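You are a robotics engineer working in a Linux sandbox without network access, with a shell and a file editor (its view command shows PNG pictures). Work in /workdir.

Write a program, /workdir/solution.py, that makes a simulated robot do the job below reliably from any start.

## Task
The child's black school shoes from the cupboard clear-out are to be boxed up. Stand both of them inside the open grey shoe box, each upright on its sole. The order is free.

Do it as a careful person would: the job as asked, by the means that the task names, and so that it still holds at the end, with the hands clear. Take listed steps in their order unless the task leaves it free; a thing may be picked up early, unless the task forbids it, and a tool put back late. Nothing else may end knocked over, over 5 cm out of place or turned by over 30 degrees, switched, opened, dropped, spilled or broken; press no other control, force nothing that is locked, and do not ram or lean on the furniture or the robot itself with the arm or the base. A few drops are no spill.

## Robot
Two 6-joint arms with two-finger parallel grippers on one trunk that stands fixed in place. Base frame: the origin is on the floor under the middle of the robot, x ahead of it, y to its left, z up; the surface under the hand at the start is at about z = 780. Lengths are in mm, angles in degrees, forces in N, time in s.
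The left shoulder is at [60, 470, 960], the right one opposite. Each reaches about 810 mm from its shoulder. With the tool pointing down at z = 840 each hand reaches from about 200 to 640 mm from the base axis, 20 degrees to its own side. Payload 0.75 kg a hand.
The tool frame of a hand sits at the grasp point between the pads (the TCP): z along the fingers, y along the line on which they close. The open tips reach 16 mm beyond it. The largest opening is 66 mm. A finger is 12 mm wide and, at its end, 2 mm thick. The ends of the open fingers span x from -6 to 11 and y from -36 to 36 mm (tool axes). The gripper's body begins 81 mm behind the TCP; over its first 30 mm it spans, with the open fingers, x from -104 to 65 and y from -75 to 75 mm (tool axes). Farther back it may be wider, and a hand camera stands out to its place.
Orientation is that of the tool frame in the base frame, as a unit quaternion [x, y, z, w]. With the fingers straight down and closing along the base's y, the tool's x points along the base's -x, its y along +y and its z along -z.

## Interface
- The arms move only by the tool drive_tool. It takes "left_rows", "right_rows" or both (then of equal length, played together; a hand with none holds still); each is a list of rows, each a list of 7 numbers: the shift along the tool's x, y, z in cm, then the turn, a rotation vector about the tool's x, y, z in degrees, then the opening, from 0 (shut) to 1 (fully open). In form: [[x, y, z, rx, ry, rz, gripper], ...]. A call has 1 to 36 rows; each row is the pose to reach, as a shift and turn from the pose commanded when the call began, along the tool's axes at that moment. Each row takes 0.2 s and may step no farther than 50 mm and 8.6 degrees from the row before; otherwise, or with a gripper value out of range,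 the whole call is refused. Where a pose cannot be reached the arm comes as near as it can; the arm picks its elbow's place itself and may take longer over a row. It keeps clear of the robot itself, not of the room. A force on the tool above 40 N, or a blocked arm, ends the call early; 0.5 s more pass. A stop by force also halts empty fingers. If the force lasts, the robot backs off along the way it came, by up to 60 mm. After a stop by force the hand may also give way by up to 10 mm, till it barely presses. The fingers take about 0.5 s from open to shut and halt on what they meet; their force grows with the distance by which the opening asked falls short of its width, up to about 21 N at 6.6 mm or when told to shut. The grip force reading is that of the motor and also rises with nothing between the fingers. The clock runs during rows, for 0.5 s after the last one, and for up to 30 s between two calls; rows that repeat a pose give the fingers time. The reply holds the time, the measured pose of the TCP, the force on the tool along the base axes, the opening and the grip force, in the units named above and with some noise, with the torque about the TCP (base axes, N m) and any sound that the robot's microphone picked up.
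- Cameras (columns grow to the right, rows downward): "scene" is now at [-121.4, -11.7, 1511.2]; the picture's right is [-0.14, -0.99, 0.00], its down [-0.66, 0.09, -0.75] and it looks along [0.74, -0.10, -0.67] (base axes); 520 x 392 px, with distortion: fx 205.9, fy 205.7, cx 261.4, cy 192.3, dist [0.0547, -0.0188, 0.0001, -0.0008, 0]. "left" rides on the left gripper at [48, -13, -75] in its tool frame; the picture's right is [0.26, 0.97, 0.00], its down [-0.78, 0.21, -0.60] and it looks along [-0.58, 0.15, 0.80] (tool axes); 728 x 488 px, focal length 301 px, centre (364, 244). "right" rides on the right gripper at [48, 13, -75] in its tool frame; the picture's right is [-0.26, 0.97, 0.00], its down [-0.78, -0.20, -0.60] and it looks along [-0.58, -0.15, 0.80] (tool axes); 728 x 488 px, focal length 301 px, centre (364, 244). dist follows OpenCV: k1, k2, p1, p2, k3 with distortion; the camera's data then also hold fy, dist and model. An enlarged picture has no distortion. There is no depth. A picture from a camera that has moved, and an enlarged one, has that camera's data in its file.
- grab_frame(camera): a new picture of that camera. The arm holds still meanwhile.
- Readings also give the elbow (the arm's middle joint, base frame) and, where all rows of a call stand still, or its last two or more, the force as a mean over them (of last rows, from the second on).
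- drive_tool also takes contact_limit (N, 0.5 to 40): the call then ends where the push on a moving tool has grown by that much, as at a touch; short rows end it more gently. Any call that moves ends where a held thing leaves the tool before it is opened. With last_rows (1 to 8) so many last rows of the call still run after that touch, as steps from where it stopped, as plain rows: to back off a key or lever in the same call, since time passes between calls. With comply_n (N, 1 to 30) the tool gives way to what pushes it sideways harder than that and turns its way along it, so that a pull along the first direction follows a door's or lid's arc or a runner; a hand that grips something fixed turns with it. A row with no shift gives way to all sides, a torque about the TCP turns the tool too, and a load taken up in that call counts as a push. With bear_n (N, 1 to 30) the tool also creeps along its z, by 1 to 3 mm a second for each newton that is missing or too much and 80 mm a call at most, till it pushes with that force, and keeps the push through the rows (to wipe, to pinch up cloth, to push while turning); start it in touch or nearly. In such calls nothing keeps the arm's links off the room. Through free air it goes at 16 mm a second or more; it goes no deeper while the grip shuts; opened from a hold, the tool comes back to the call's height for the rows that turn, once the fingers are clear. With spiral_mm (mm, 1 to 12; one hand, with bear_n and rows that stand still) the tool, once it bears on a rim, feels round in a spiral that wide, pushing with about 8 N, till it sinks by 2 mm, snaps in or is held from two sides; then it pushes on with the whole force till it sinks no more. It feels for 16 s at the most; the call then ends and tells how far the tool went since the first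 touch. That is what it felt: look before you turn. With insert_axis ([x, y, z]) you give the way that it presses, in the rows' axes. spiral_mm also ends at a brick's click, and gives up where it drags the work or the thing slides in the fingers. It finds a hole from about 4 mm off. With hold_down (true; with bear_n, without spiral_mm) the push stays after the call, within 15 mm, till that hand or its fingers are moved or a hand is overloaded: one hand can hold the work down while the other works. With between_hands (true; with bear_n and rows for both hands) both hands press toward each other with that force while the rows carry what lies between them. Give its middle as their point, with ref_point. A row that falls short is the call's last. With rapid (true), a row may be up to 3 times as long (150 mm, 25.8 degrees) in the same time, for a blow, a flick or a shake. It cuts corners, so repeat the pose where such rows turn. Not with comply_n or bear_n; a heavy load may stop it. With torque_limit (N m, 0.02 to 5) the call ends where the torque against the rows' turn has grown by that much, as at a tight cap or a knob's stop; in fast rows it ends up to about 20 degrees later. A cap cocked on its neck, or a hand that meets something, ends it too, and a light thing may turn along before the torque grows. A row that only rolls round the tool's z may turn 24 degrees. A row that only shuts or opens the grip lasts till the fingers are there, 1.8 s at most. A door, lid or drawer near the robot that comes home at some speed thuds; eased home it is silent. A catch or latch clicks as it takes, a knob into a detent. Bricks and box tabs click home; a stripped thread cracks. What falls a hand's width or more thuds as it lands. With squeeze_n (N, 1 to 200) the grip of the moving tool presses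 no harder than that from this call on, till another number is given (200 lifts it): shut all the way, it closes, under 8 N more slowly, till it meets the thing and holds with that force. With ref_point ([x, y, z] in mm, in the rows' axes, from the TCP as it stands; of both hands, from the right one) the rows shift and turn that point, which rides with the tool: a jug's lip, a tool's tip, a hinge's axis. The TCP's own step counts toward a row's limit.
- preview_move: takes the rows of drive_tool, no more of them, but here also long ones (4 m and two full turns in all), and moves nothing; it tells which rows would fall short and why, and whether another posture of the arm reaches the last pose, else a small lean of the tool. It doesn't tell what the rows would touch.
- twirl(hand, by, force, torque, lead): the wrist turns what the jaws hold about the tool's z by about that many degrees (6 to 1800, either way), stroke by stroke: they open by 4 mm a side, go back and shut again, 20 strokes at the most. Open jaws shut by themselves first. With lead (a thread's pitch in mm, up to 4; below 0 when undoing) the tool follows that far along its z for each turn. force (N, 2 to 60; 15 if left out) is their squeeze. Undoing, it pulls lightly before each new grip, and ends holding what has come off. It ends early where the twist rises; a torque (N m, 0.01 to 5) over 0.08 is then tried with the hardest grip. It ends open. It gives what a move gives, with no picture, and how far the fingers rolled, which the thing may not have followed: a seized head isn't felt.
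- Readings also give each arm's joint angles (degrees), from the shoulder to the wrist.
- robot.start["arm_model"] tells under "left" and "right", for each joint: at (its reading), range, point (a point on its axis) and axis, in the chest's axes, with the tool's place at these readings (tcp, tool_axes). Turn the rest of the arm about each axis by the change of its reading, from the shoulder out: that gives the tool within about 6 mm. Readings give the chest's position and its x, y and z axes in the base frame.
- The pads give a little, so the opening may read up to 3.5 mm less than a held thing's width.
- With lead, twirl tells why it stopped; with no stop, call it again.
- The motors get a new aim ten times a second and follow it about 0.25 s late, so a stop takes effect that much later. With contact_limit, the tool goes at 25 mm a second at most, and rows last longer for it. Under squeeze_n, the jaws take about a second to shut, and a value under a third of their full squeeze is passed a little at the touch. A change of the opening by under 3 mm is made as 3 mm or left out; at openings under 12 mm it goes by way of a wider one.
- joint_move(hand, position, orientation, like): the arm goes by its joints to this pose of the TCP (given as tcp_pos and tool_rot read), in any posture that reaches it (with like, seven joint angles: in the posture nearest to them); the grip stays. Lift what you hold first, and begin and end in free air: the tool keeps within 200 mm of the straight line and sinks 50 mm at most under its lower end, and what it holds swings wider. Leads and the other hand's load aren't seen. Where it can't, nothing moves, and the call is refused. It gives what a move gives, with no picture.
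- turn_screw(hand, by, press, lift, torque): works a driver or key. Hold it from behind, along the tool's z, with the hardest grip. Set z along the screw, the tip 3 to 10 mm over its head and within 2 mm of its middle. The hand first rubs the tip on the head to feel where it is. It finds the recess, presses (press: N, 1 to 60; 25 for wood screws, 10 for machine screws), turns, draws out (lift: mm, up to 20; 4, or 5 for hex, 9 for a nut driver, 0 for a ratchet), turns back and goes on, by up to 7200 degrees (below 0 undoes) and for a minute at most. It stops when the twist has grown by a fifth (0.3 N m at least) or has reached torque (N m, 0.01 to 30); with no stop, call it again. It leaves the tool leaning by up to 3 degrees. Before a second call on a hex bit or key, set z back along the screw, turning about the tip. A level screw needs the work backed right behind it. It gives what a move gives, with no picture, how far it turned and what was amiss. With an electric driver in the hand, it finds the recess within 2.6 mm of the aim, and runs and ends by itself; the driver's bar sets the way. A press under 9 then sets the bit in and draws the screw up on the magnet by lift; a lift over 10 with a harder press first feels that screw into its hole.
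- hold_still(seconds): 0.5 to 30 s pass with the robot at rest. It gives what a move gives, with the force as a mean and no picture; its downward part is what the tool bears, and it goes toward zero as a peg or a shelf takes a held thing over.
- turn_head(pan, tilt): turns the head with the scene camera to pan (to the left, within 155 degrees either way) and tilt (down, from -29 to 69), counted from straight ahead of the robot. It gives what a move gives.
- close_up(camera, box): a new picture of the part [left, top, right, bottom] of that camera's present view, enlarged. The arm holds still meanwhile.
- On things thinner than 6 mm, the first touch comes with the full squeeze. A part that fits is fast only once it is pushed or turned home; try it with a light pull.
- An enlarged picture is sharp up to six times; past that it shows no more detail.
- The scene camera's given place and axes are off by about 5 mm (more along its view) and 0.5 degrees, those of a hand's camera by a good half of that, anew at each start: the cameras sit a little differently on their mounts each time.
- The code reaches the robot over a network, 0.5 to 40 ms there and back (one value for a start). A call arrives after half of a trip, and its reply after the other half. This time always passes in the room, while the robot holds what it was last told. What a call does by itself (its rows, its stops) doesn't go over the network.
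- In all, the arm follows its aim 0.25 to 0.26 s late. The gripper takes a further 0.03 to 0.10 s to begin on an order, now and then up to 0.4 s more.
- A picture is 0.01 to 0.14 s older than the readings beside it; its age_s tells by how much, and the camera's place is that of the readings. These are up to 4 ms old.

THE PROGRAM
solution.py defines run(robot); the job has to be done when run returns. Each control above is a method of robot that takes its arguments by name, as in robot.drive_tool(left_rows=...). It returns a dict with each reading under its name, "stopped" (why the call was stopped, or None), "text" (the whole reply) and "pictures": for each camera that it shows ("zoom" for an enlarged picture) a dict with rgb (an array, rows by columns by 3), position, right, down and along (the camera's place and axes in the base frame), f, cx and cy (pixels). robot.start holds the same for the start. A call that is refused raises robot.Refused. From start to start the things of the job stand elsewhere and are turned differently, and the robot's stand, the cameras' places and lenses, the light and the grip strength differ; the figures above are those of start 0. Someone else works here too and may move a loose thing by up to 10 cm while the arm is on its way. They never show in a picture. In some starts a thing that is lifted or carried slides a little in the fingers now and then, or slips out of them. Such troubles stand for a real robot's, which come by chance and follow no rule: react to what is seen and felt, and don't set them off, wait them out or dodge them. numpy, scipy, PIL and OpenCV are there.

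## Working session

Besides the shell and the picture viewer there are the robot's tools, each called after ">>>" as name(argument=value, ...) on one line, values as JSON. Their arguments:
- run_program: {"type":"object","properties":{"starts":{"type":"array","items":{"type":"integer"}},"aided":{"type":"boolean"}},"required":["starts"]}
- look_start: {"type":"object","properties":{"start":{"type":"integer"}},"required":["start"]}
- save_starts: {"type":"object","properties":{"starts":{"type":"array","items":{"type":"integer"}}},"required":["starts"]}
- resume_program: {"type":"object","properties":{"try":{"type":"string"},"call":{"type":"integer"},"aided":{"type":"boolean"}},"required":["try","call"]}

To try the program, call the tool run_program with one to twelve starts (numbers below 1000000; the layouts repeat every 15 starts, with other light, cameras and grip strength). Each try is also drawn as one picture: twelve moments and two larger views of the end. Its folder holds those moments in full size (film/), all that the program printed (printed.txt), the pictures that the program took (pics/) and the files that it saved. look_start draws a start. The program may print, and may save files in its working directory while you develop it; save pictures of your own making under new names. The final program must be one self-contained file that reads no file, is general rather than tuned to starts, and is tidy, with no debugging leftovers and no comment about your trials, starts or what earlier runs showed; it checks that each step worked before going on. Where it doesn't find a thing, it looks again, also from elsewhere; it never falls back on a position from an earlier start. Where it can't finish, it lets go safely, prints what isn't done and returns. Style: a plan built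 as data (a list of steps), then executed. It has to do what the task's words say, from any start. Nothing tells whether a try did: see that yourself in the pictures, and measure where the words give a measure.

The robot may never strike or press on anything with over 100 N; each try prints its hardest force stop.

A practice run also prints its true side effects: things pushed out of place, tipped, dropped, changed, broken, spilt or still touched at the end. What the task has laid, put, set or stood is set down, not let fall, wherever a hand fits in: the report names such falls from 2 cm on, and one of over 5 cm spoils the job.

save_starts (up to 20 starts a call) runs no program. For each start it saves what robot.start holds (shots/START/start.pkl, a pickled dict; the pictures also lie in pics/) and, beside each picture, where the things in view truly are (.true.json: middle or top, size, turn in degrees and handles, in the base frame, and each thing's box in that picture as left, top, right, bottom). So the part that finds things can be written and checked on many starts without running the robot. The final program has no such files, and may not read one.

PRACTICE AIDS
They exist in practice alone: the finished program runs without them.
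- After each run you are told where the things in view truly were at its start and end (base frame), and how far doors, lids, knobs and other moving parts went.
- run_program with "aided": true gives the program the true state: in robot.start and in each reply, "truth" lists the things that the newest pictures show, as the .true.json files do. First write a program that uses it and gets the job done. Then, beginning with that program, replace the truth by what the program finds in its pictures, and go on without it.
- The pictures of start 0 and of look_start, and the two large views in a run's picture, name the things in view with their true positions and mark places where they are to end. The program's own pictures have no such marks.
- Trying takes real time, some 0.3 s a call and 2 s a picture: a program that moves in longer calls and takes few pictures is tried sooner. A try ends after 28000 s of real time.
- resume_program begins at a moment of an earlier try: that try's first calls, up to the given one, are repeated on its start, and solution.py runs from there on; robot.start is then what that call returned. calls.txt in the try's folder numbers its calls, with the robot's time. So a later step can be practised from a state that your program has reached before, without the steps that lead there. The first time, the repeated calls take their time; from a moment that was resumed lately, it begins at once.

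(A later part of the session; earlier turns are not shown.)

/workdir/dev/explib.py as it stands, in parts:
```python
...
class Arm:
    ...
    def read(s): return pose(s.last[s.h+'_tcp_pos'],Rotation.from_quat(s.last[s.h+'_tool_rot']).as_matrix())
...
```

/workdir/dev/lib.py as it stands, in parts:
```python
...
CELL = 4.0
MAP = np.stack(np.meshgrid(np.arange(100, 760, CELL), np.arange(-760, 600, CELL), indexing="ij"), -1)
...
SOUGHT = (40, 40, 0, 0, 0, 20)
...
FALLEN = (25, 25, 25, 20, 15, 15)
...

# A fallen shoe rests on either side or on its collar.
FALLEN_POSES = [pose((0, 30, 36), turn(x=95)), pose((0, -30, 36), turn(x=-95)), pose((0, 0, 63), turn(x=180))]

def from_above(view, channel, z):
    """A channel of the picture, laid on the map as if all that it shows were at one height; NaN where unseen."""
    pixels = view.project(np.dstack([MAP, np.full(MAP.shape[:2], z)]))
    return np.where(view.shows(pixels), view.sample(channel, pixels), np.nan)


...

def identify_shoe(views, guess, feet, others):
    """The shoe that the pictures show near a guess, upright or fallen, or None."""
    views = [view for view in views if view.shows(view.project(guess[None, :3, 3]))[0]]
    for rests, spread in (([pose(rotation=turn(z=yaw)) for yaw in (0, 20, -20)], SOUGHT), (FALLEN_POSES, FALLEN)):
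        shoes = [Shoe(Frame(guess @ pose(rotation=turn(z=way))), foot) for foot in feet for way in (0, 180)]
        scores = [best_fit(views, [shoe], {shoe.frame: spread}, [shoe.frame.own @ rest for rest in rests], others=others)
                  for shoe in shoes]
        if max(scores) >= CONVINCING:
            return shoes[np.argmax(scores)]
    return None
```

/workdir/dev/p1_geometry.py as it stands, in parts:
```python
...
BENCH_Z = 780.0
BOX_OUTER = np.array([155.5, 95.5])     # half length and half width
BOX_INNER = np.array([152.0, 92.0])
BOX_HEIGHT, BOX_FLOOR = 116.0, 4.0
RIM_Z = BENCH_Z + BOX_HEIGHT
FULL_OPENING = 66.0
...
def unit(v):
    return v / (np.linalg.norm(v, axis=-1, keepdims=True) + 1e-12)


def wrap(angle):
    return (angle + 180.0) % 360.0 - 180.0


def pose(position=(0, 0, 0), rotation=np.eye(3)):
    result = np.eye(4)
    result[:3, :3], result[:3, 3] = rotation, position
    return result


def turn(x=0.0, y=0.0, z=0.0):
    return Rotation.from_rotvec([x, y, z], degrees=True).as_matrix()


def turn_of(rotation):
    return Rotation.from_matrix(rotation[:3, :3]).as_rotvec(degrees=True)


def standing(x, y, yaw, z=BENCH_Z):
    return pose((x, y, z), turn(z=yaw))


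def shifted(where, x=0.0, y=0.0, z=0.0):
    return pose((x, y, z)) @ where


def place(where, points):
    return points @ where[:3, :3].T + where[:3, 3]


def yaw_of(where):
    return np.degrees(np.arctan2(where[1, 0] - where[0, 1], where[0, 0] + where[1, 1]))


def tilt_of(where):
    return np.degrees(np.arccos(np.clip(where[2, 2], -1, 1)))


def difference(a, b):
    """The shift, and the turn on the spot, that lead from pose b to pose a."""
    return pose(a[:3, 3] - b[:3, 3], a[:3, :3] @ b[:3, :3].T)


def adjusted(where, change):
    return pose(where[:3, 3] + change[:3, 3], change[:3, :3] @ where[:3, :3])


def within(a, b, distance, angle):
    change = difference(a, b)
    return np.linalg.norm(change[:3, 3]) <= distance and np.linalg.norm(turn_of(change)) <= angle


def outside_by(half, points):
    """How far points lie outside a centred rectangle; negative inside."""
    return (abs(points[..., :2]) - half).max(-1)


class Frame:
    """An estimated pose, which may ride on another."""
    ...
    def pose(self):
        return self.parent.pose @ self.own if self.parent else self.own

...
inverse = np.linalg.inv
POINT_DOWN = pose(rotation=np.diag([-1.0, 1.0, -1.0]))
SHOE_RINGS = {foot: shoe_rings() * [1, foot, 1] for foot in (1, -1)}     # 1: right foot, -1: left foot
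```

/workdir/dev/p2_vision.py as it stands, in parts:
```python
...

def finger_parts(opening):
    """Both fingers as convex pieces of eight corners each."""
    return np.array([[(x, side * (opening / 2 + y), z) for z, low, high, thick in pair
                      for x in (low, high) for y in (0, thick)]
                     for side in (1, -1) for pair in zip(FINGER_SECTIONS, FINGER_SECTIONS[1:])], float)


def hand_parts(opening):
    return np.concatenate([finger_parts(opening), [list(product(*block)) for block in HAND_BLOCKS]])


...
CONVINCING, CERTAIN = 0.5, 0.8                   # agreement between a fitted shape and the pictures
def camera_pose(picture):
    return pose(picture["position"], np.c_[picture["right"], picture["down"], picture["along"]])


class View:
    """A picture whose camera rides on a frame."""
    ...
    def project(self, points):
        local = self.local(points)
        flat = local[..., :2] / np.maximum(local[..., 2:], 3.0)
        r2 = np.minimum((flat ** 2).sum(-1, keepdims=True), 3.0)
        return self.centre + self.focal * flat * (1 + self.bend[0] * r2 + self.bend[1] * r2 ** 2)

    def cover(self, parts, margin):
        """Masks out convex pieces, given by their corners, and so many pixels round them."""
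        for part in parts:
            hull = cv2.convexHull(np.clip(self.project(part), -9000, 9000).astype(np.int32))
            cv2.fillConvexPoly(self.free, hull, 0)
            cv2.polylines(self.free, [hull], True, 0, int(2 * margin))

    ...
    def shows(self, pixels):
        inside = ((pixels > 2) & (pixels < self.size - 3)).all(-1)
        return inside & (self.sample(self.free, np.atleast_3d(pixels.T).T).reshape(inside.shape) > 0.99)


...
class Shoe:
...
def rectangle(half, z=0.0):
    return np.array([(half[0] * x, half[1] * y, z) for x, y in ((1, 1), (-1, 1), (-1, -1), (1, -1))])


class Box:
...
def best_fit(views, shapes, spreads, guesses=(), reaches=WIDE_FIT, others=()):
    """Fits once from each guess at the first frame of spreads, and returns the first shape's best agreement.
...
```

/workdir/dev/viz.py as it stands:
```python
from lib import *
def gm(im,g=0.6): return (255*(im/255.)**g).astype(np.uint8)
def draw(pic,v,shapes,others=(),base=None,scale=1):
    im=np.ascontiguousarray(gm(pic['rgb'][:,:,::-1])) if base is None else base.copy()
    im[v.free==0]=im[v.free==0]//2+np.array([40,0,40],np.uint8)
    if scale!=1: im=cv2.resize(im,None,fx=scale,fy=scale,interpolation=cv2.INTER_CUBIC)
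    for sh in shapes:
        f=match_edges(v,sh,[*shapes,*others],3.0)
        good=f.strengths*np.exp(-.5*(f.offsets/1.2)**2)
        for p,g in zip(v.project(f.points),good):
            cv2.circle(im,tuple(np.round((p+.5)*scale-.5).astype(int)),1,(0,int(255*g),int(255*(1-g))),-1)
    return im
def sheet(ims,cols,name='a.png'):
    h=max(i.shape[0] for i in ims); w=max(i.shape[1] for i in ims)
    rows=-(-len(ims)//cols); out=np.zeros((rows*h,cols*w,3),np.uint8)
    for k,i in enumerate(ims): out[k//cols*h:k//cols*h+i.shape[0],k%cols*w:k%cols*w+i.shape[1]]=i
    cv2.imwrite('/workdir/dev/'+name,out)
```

```bash
cd /workdir/dev; python3 - <<'EOF'
s=open('p3_search.py').read()
a=s.index('def identify_shoe')
s=s[:a]+'''def identify_shoe(views, guess, feet, others):
    """The shoe that the pictures show near a guess, upright or fallen, or None."""
    views = [view for view in views if view.shows(view.project(guess[None, :3, 3]))[0]]
    best_score, best = CONVINCING, None
    for rests, spread in ((UPRIGHT_POSES, SOUGHT), (FALLEN_POSES, FALLEN)):
        for foot, way in product(feet, (0, 180)):
            shoe = Shoe(Frame(guess @ pose(rotation=turn(z=way))), foot)
            score = best_fit(views, [shoe], {shoe.frame: spread}, [shoe.frame.own @ r for r in rests], others=others)
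            if score >= best_score:
                best_score, best = score, shoe
        if best_score > CERTAIN:
            break
    return best


def bare_bench(view):
    """Where the map has the colour of the bench."""
    red, blue = (from_above(view, channel, BENCH_Z) for channel in (view.red, view.blue))
    middle = outside_by(np.array([130, 380]), MAP - (380, -50)) < 0
    return (abs(blue - np.nanmedian(blue[middle])) < 0.16) & (red > np.nanmedian(red[middle]) - 0.9)
'''
s=s.replace('''# A fallen shoe rests on either side or on its collar.
''','''UPRIGHT_POSES = [pose(rotation=turn(z=yaw)) for yaw in (0, 20, -20)]
''')
open('p3_search.py','w').write(s)
EOF
cat > p4_robot.py <<'EOF'


# ---------------------------------------------------------------- the robot

ARM_REACH = 596.0                 # from shoulder to wrist
TOOL_LENGTH = 200.0               # from wrist to grasp point
ROLL_LIMIT = 162.0
TRAVEL_Z = 1010.0
PARKING = {"left": (230, 480, 1080), "right": (200, -620, 1080)}


class Setback(Exception):
    """A step did not have the result that it should."""


def at_height(where, z):
    return shifted(where, z=z - where[2, 3])


class Arm:
    """One arm. Its tool frame is where the tool is believed to be: the readings, corrected by what pictures showed."""

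    def __init__(self, robot, hand):
        self.robot, self.hand = robot, hand
        self.shoulder = np.array([60.0, 470.0 if hand == "left" else -470.0, 960.0])
        self.as_read, self.tool = np.eye(4), Frame(np.eye(4))
        self.take_readings(robot.start)
        self.aim, self.opening = self.as_read, FULL_OPENING
        self.mount = inverse(self.as_read) @ camera_pose(robot.start["pictures"][hand])

    def take_readings(self, reply):
        self.width, self.elbow = reply[f"{self.hand}_grip_width"], np.array(reply[f"{self.hand}_elbow"])
        self.follow(pose(reply[f"{self.hand}_tcp_pos"], Rotation.from_quat(reply[f"{self.hand}_tool_rot"]).as_matrix()))

    def follow(self, as_read):
        self.tool.own = adjusted(as_read, difference(self.tool.own, self.as_read))
        self.as_read = as_read

    def bearing(self, tool):
        x, y = tool[:2, 3] - self.shoulder[:2]
        return np.degrees(np.arctan2(y, x))

    def roll(self, tool):
        return wrap(yaw_of(tool @ POINT_DOWN) - self.bearing(tool))

    def between(self, start, end, share):
        """A pose on the way from start to end, turning the way round that the wrist allows."""
        def coordinates(tool):
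            yaw = self.bearing(tool) + self.roll(tool)
            return np.r_[tool[:3, 3], turn_of((tool @ POINT_DOWN)[:3, :3] @ turn(z=-yaw)), yaw]

        mixed = (1 - share) * coordinates(start) + share * coordinates(end)
        return pose(mixed[:3], turn(*mixed[3:6]) @ turn(z=mixed[6])) @ POINT_DOWN

    def overreach(self, tool):
        return np.linalg.norm(tool[:3, 3] - TOOL_LENGTH * tool[:3, 2] - self.shoulder) - ARM_REACH

    def within_reach(self, tool):
        """The pose, leaning toward the shoulder as far as it must, about the sole of a held shoe."""
        pivot = tool[:3, 3] + GRIP_HEIGHT * tool[:3, 2]
        axis = unit(np.cross((0, 0, 1), self.shoulder - pivot))
        for _ in range(6):
            lean = np.degrees(max(self.overreach(tool), 0) / (TOOL_LENGTH + GRIP_HEIGHT))
            tool = pose(pivot, turn(*(lean * axis))) @ pose(-pivot) @ tool
        return tool

    def rows_between(self, start, end, step):
        for rows in count(int(np.linalg.norm(end[:3, 3] - start[:3, 3]) / step) + 1):
            path = [start] + [self.within_reach(self.between(start, end, (row + 1) / rows)) for row in range(rows)]
            if all(within(a, b, 48, 8.2) for a, b in zip(path, path[1:])) or rows > 90:
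                return path[1:]

    def move(self, *targets, opening=None, exactly=False, step=40, **limits):
        """Moves the tool through the targets, and returns why it was stopped, or None.

        exactly makes up for the present lag of the soft joints, which lasts while a move goes on the same way.
        """
        self.opening = self.opening if opening is None else opening
        correction = difference(self.aim if exactly else self.as_read, self.tool.pose)
        path = [self.aim]
        for target in targets:
            path += self.rows_between(path[-1], self.within_reach(adjusted(target, correction)), step)
        for first in range(0, len(path) - 1, 21):
            stopped = self.drive(path[first:first + 22], **limits)
            if stopped:
                return stopped
        return None

    def drive(self, path, **limits):
        rows = [[*(row[:3, 3] / 10), *turn_of(row), self.opening / FULL_OPENING] for row in inverse(path[0]) @ path[1:]]
        reply = self.robot.drive_tool(**{f"{self.hand}_rows": rows}, **limits)
        self.take_readings(reply)
        stopped = reply["stopped"]
        if not stopped:
            self.aim = path[-1]
        elif "measured" in stopped:
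            self.aim = self.as_read
        else:
            passed = [self.between(a, b, share) for a, b in zip(path, path[1:]) for share in np.linspace(0, 1, 9)]
            self.aim = min(passed, key=lambda tool: np.linalg.norm(tool[:3, 3] - self.as_read[:3, 3]))
        if not within(self.aim, self.as_read, 35, 10):
            self.aim = self.as_read
            return stopped or "the arm fell short"
        return stopped

    def set_fingers(self, opening):
        self.opening = opening
        self.drive([self.aim] * 4)

    def settle(self, target):
        """Corrects the tool's pose till the soft joints have brought it to the target."""
        for _ in range(2):
            if not within(self.tool.pose, self.within_reach(target), 2, 1):
                self.move(target, exactly=True)

    def travel(self, target, opening=None):
        """Goes up, over whatever stands on the bench, and down to the target."""
        here = self.tool.pose
        over = [at_height(tool, max(tool[2, 3], TRAVEL_Z)) for tool in (here, target)]
        return self.move(*over, target, opening=opening)

    def park(self):
        parked = pose(PARKING[self.hand]) @ POINT_DOWN
        return None if within(self.tool.pose, parked, 30, 15) else self.travel(parked)

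    def view(self):
        picture = self.robot.grab_frame(camera=self.hand)["pictures"][self.hand]
        self.follow(camera_pose(picture) @ inverse(self.mount))
        view = View(picture, self.tool, self.as_read)
        view.cover(place(self.tool.pose, finger_parts(self.width)), 7)
        return view

    def parts(self):
        """The hand and the arm's links as convex pieces."""
        cube = np.array(list(product((-40, 40), repeat=3)))
        joints = [place(self.tool.pose, np.array([0, 0, -TOOL_LENGTH])), self.elbow, self.shoulder]
        return [*place(self.tool.pose, hand_parts(self.width)),
                *(np.vstack([a + cube, b + cube]) for a, b in zip(joints, joints[1:]))]


class SceneCamera:
    def __init__(self, robot, arms):
        self.robot, self.arms = robot, arms
        robot.turn_head(pan=-5, tilt=48)
        picture = robot.grab_frame(camera="scene")["pictures"]["scene"]
        self.as_read = camera_pose(picture)
        self.frame = Frame(self.as_read)
        self.whole = View(picture, self.frame, self.as_read)

    def view(self, points, margin=0):
        """An enlarged picture that takes in the points, with the arms masked out."""
        pixels = self.whole.project(points)
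        size = self.whole.size * np.clip(((np.ptp(pixels, axis=0) + 2 * margin) / self.whole.size).max(), 1 / 6, 0.9)
        corner = np.clip((pixels.min(0) + pixels.max(0) - size) / 2, 0, self.whole.size - size)
        reply = self.robot.close_up(camera="scene", box=[int(value) for value in (*corner, *(corner + size))])
        view = View(reply["pictures"]["zoom"], self.frame, self.as_read)
        for arm in self.arms:
            view.cover(arm.parts(), 6)
        return view
EOF
cat > p5_plan.py <<'EOF'


# ---------------------------------------------------------------- planning

Step = namedtuple("Step", "action arm shoe target")

# Good places for the right and the left shoe in the box (x, y, yaw), and the room that they leave all round.
PACKINGS = [((34.9, 39.6, -6.8), (-36.5, -36.6, 171.4), 14.1),
            ((39.5, -40.8, 7.7), (-41.2, 27.2, 16.3), 10.8),
            ((39.8, 44.6, -6.8), (-39.8, -40.4, 1.2), 9.2)]
RELAY_EFFORT = 25.0


def packings():
    """Each packing, also mirrored and turned end for end: the places by foot, in the box's axes, and the room."""
    for (*pair, room), mirror, way in product(PACKINGS, (1, -1), (0, 180)):
        yield {foot * mirror: pose(rotation=turn(z=way)) @ standing(x, y * mirror, yaw * mirror, BOX_FLOOR)
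               for foot, (x, y, yaw) in zip((1, -1), pair)}, room


def sole_of(shoe, where=None):
    return place(shoe.frame.pose if where is None else where, SHOE_RINGS[shoe.foot][0])


def is_boxed(shoe, box):
    in_box = inverse(box.frame.pose) @ shoe.frame.pose
    return (outside_by(BOX_INNER, sole_of(shoe, in_box)).max() < 8 and tilt_of(in_box) < 8
            and in_box[2, 3] < BOX_FLOOR + 8)


def roomiest(sole, start, neighbour):
    """The place near start, in the box's axes, that keeps a sole farthest from the walls and a neighbour's sole."""
    shifts = np.array([(x, y, 0) for x in range(-12, 13, 3) for y in range(-8, 9)], float)
    beside = cKDTree(neighbour[:, :2])
    options = []
    for yaw in np.arange(-6, 6.1, 1.5):
        turned = start @ pose(rotation=turn(z=yaw))
        points = place(turned, sole)[::2] + shifts[:, None]
        room = np.minimum(-outside_by(BOX_INNER, points), beside.query(points[..., :2])[0]).min(1)
        best = (room - 0.03 * np.linalg.norm(shifts, axis=1)).argmax()
        options.append((shifted(turned, *shifts[best]), room[best]))
    return max(options, key=lambda option: option[1])


def grips(foot):
    """Tool poses, in the shoe's axes, that pinch either side wall of its opening, with the camera on either side."""
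    return [pose((GRIP_X, foot * y, GRIP_HEIGHT), turn(z=camera + foot * yaw)) @ POINT_DOWN
            for y, yaw in ((23.5, -2), (-26.5, -3)) for camera in (0, 180)]


def effort(arm, shoe, where, grip, box):
    """How hard it is for an arm to hold a shoe in that place by that grip; infinite if it can't."""
    tool = where @ grip
    if abs(arm.roll(tool)) > ROLL_LIMIT or arm.overreach(tool) > 15:
        return np.inf
    corners = place(tool, hand_parts(RELEASE_OPENING)).reshape(-1, 3)
    to_box = inverse(box.frame.pose)
    if outside_by(BOX_INNER, place(to_box, tool[:3, 3])) < 0:
        from_wall = -outside_by(BOX_INNER, place(to_box, corners))
    else:
        from_wall = outside_by(BOX_OUTER, place(to_box, corners))
    on_rim = max(np.minimum(10 - from_wall, RIM_Z + 12 - corners[:, 2]).max(), 0)
    toward_back = corners[corners[:, 2] < TRAVEL_Z - 45, 0].max() - clear_up_to(box, sole_of(shoe, where))
    stretch = arm.overreach(at_height(tool, TRAVEL_Z))
    return on_rim ** 2 / 10 + max(toward_back, 0) / 8 + (max(stretch, 0) / 18) ** 2 if on_rim < 16 else np.inf


def clear_up_to(box, sole):
    """How far back the bench is known to be clear of tall things."""
    return max(sole[:, 0].max(), place(box.frame.pose, rectangle(BOX_OUTER))[:, 0].max())


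def transfer(arms, shoe, start, goal, box, failures):
    """The effort and the steps of the easiest way for one arm to move a shoe from start to the frame goal."""
    best = np.inf, []
    for arm, grip in product(arms, grips(shoe.foot)):
        total = effort(arm, shoe, start, grip, box) + effort(arm, shoe, goal.pose, grip, box)
        total += abs(arm.roll(start @ grip) - arm.roll(goal.pose @ grip)) / 70
        total += 3 * sum(step.arm is arm and step.shoe.foot == shoe.foot and np.allclose(step.target, grip)
                         for step in failures)
        if total < best[0]:
            best = total, [Step("reach", arm, shoe, grip), Step("pinch", arm, shoe, grip),
                           Step("lift", arm, shoe, None), Step("carry", arm, shoe, goal),
                           Step("lower", arm, shoe, goal), Step("release", arm, shoe, goal),
                           Step("park", arm, None, None)]
    return best


def is_free(shoe, where, scene):
    """Whether a shoe could stand there on the bench, clear of the box and the other shoe."""
    sole = sole_of(shoe, where)
    others = [sole_of(other)[:, :2] for other in scene.shoes if other is not shoe]
    return (outside_by(BOX_OUTER, place(inverse(scene.box.frame.pose), sole)).min() > 20
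            and all(cKDTree(other).query(sole[:, :2])[0].min() > 30 for other in others))


def free_places(shoe, scene):
    """Places on the bare bench, round the box, where a shoe can stand."""
    inland = cv2.erode(scene.bench.astype(np.uint8), np.ones((7, 7), np.uint8))
    box = scene.box.frame.pose
    back = clear_up_to(scene.box, sole_of(shoe))
    for x, y, yaw in product(range(240, 520, 25), range(-360, 361, 20), range(0, 360, 30)):
        where = standing(x, box[1, 3] + y, yaw_of(box) + yaw)
        sole = sole_of(shoe, where)
        cells = np.clip((sole[:, :2] - MAP[0, 0]) / CELL, 0, np.array(inland.shape) - 1).astype(int)
        if inland[tuple(cells.T)].mean() > 0.97 and sole[:, 0].max() < back and is_free(shoe, where, scene):
            yield where


def make_plan(scene, arms, failures):
    """The steps that put every shoe that stands upright outside the box into it."""
    box = scene.box
    boxed = [shoe for shoe in scene.shoes if is_boxed(shoe, box)]
    waiting = [shoe for shoe in scene.shoes if shoe not in boxed and tilt_of(shoe.frame.pose) < 25]
    spots = {}

    def easiest_way(shoe, goal):
        direct = transfer(arms, shoe, shoe.frame.pose, goal, box, failures)
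        if direct[0] < RELAY_EFFORT or not any(effort(arm, shoe, goal.pose, grip, box) < RELAY_EFFORT
                                               for arm in arms for grip in grips(shoe.foot)):
            return direct
        if shoe not in spots:
            there = [(spot, transfer(arms, shoe, shoe.frame.pose, Frame(spot), box, failures))
                     for spot in free_places(shoe, scene)]
            spots[shoe] = [(spot, way) for spot, way in there if way[1]]
        ways = [direct]
        for spot, (first_effort, first_steps) in spots[shoe]:
            second_effort, second_steps = transfer(arms, shoe, spot, goal, box, failures)
            ways.append((RELAY_EFFORT + first_effort + second_effort, first_steps + second_steps))
        return min(ways, key=lambda way: way[0])

    plans = []
    for places, room in packings():
        if boxed and waiting:
            neighbour = place(inverse(box.frame.pose), sole_of(boxed[0]))
            foot = waiting[0].foot
            places[foot], room = roomiest(SHOE_RINGS[foot][0], places[foot], neighbour)
        if room > 3:
            ways = sorted((easiest_way(shoe, Frame(places[shoe.foot], box.frame)) for shoe in waiting),
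                          key=lambda way: -way[0])
            plans.append((sum(way[0] for way in ways) + 150 / room, [step for way in ways for step in way[1]]))
    total, steps = min(plans, key=lambda plan: plan[0], default=(np.inf, []))
    return steps if total < np.inf else []
EOF
python3 - <<'EOF'
s=open('/workdir/dev/p2_vision.py').read()
s=s.replace('''

def finger_parts''','''
GRIP_X, GRIP_HEIGHT = -45.0, 50.0                  # where a shoe's side wall is pinched
APPROACH_OPENING, RELEASE_OPENING = 33.0, 18.0


def finger_parts''')
open('/workdir/dev/p2_vision.py','w').write(s)
EOF
cat p1_geometry.py p2_vision.py p3_search.py p4_robot.py p5_plan.py > lib.py
cat > t.py <<'EOF'
import pickle,time,types
from viz import *
np.set_printoptions(suppress=True,precision=1)
ims=[]
for s in range(1,13):
    L=pickle.load(open(f'/workdir/runs/003_start{s}/log.pkl','rb'))
    tb=[t for t in L[0][3]['truth'] if t['name']=='shoe box' and 'centre' in t][0]
    ts=[t for t in L[0][3]['truth'] if t['name']=='school shoe']
    p=[r for n,tag,kw,r in L if n=='grab_frame' and kw['camera']=='scene'][0]['pictures']['scene']
    C=camera_pose(p); v=View(p,Frame(C),C)
    robot=types.SimpleNamespace(start=L[0][3]); arms=[Arm(robot,h) for h in ('left','right')]
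    scene=types.SimpleNamespace(box=Box(Frame(standing(*tb['centre'][:2],tb['yaw']))),shoes=[Shoe(Frame(standing(*t['centre'][:2],t['yaw'])),1 if t['centre'][1]>0 else -1) for t in ts],bench=bare_bench(v))
    t=time.time(); plan=make_plan(scene,arms,[])
    print(s,'%.1fs'%(time.time()-t),len(plan))
    im=np.nan_to_num(np.dstack([from_above(v,gm(p['rgb'])[...,c].astype(np.float32),780) for c in (2,1,0)])).astype(np.uint8); im[~scene.bench]//=2
    im=cv2.resize(im,None,fx=1.5,fy=1.5); px=lambda P:np.round((P[...,:2]-MAP[0,0])/CELL*1.5)[...,::-1].astype(np.int32)
    cv2.polylines(im,[px(place(scene.box.frame.pose,rectangle(BOX_INNER)))],True,(255,255,255))
    at={sh:sh.frame.pose for sh in scene.shoes}
    for st in plan:
        if st.action=='reach': grip=st.target
        if st.action=='carry':
            a,b=at[st.shoe],st.target.pose; arm=st.arm; at[st.shoe]=b
            print('   ',arm.hand,st.shoe.foot,'wall %d cam %d'%(np.sign(grip[1,3])*st.shoe.foot,abs(yaw_of(grip@POINT_DOWN))>90),'roll %d %d'%(arm.roll(a@grip),arm.roll(b@grip)),'over %d %d'%(arm.overreach(a@grip),arm.overreach(b@grip)),'eff %.1f %.1f'%(effort(arm,st.shoe,a,grip,scene.box),effort(arm,st.shoe,b,grip,scene.box)),st.target.own[:2,3],round(yaw_of(st.target.own)))
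            for w in (a,b):
                col=(0,255,0) if arm.hand=='left' else (0,200,255)
                cv2.polylines(im,[px(sole_of(st.shoe,w))],True,col)
                for part in hand_parts(18)[4:7]: cv2.polylines(im,[cv2.convexHull(px(place(w@grip,part)))],True,(255,100,100))
    ims.append(im[::-1,::-1])
sheet(ims,3)
EOF
python3 t.py
```

```text
1 0.8s 14
    left 1 wall -1 cam 0 roll -29 39 over -236 -8 eff 0.0 4.4 [34.9 39.6] -7
    right -1 wall 1 cam 0 roll 81 121 over -184 -7 eff 0.0 4.6 [-36.5 -36.6] 171
2 4.8s 21
    left 1 wall 1 cam 1 roll 87 -20 over -177 -96 eff 0.0 0.0 [290.  71.] 97
    right 1 wall 1 cam 0 roll 28 -29 over -54 -152 eff 0.0 0.0 [-36.5  36.6] -171
    right -1 wall -1 cam 1 roll 20 -28 over -256 -109 eff 0.0 0.0 [ 34.9 -39.6] 7
3 2.1s 14
    left 1 wall 1 cam 1 roll -53 -144 over -44 -12 eff 0.9 3.7 [-41.2 -27.2] -16
    right -1 wall 1 cam 0 roll -72 -63 over -298 -24 eff 0.0 1.7 [39.5 40.8] -8
4 0.4s 14
    left 1 wall -1 cam 1 roll 114 131 over -243 -86 eff 0.0 1.0 [41.2 27.2] 164
    right -1 wall 1 cam 0 roll -153 -150 over -302 -83 eff 0.0 0.6 [-39.5 -40.8] 172
5 0.3s 14
    right -1 wall 1 cam 0 roll -96 -137 over -367 -71 eff 0.0 0.0 [39.5 40.8] -8
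    left 1 wall 1 cam 1 roll 154 147 over -255 -80 eff 0.0 0.0 [-41.2 -27.2] -16
6 0.3s 14
    left 1 wall 1 cam 0 roll -161 156 over -159 -66 eff 1.0 0.0 [ 39.5 -40.8] 8
    right -1 wall -1 cam 1 roll -73 -114 over -243 -47 eff 0.0 1.0 [-41.2  27.2] 16
7 3.2s 21
    left 1 wall -1 cam 0 roll 106 62 over -126 -46 eff 0.0 0.0 [390.  41.] 8
    right 1 wall -1 cam 1 roll 126 133 over -32 -96 eff 0.8 0.0 [-34.9 -39.6] 173
    right -1 wall 1 cam 0 roll 99 141 over -266 -98 eff 0.0 0.0 [36.5 36.6] -9
8 8.0s 14
    right -1 wall -1 cam 1 roll 61 132 over -137 -15 eff 0.0 3.1 [39.8 40.4] -179
    left 1 wall -1 cam 0 roll -67 45 over -178 -52 eff 0.0 0.0 [-39.8 -44.6] 173
9 1.5s 14
    right -1 wall -1 cam 0 roll 148 32 over -260 0 eff 0.0 6.3 [-34.9  39.6] -173
    left 1 wall 1 cam 0 roll 3 -45 over -306 -40 eff 0.0 0.2 [ 36.5 -36.6] 9
10 0.4s 14
    right -1 wall 1 cam 1 roll -60 38 over -203 -97 eff 7.1 0.5 [39.5 40.8] -8
    left 1 wall -1 cam 1 roll -111 133 over -144 -26 eff 0.0 2.3 [-41.2 -27.2] -16
11 0.6s 14
    left 1 wall -1 cam 0 roll -24 -32 over -252 -29 eff 0.0 1.1 [34.9 39.6] -7
    right -1 wall 1 cam 0 roll 44 39 over -321 -53 eff 0.0 0.0 [-36.5 -36.6] 171
12 0.7s 14
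    left 1 wall -1 cam 0 roll 23 -48 over -287 -41 eff 0.0 3.8 [41.2 27.2] 164
    right -1 wall 1 cam 0 roll -110 -140 over -367 -58 eff 0.0 0.0 [-39.5 -40.8] 172
```

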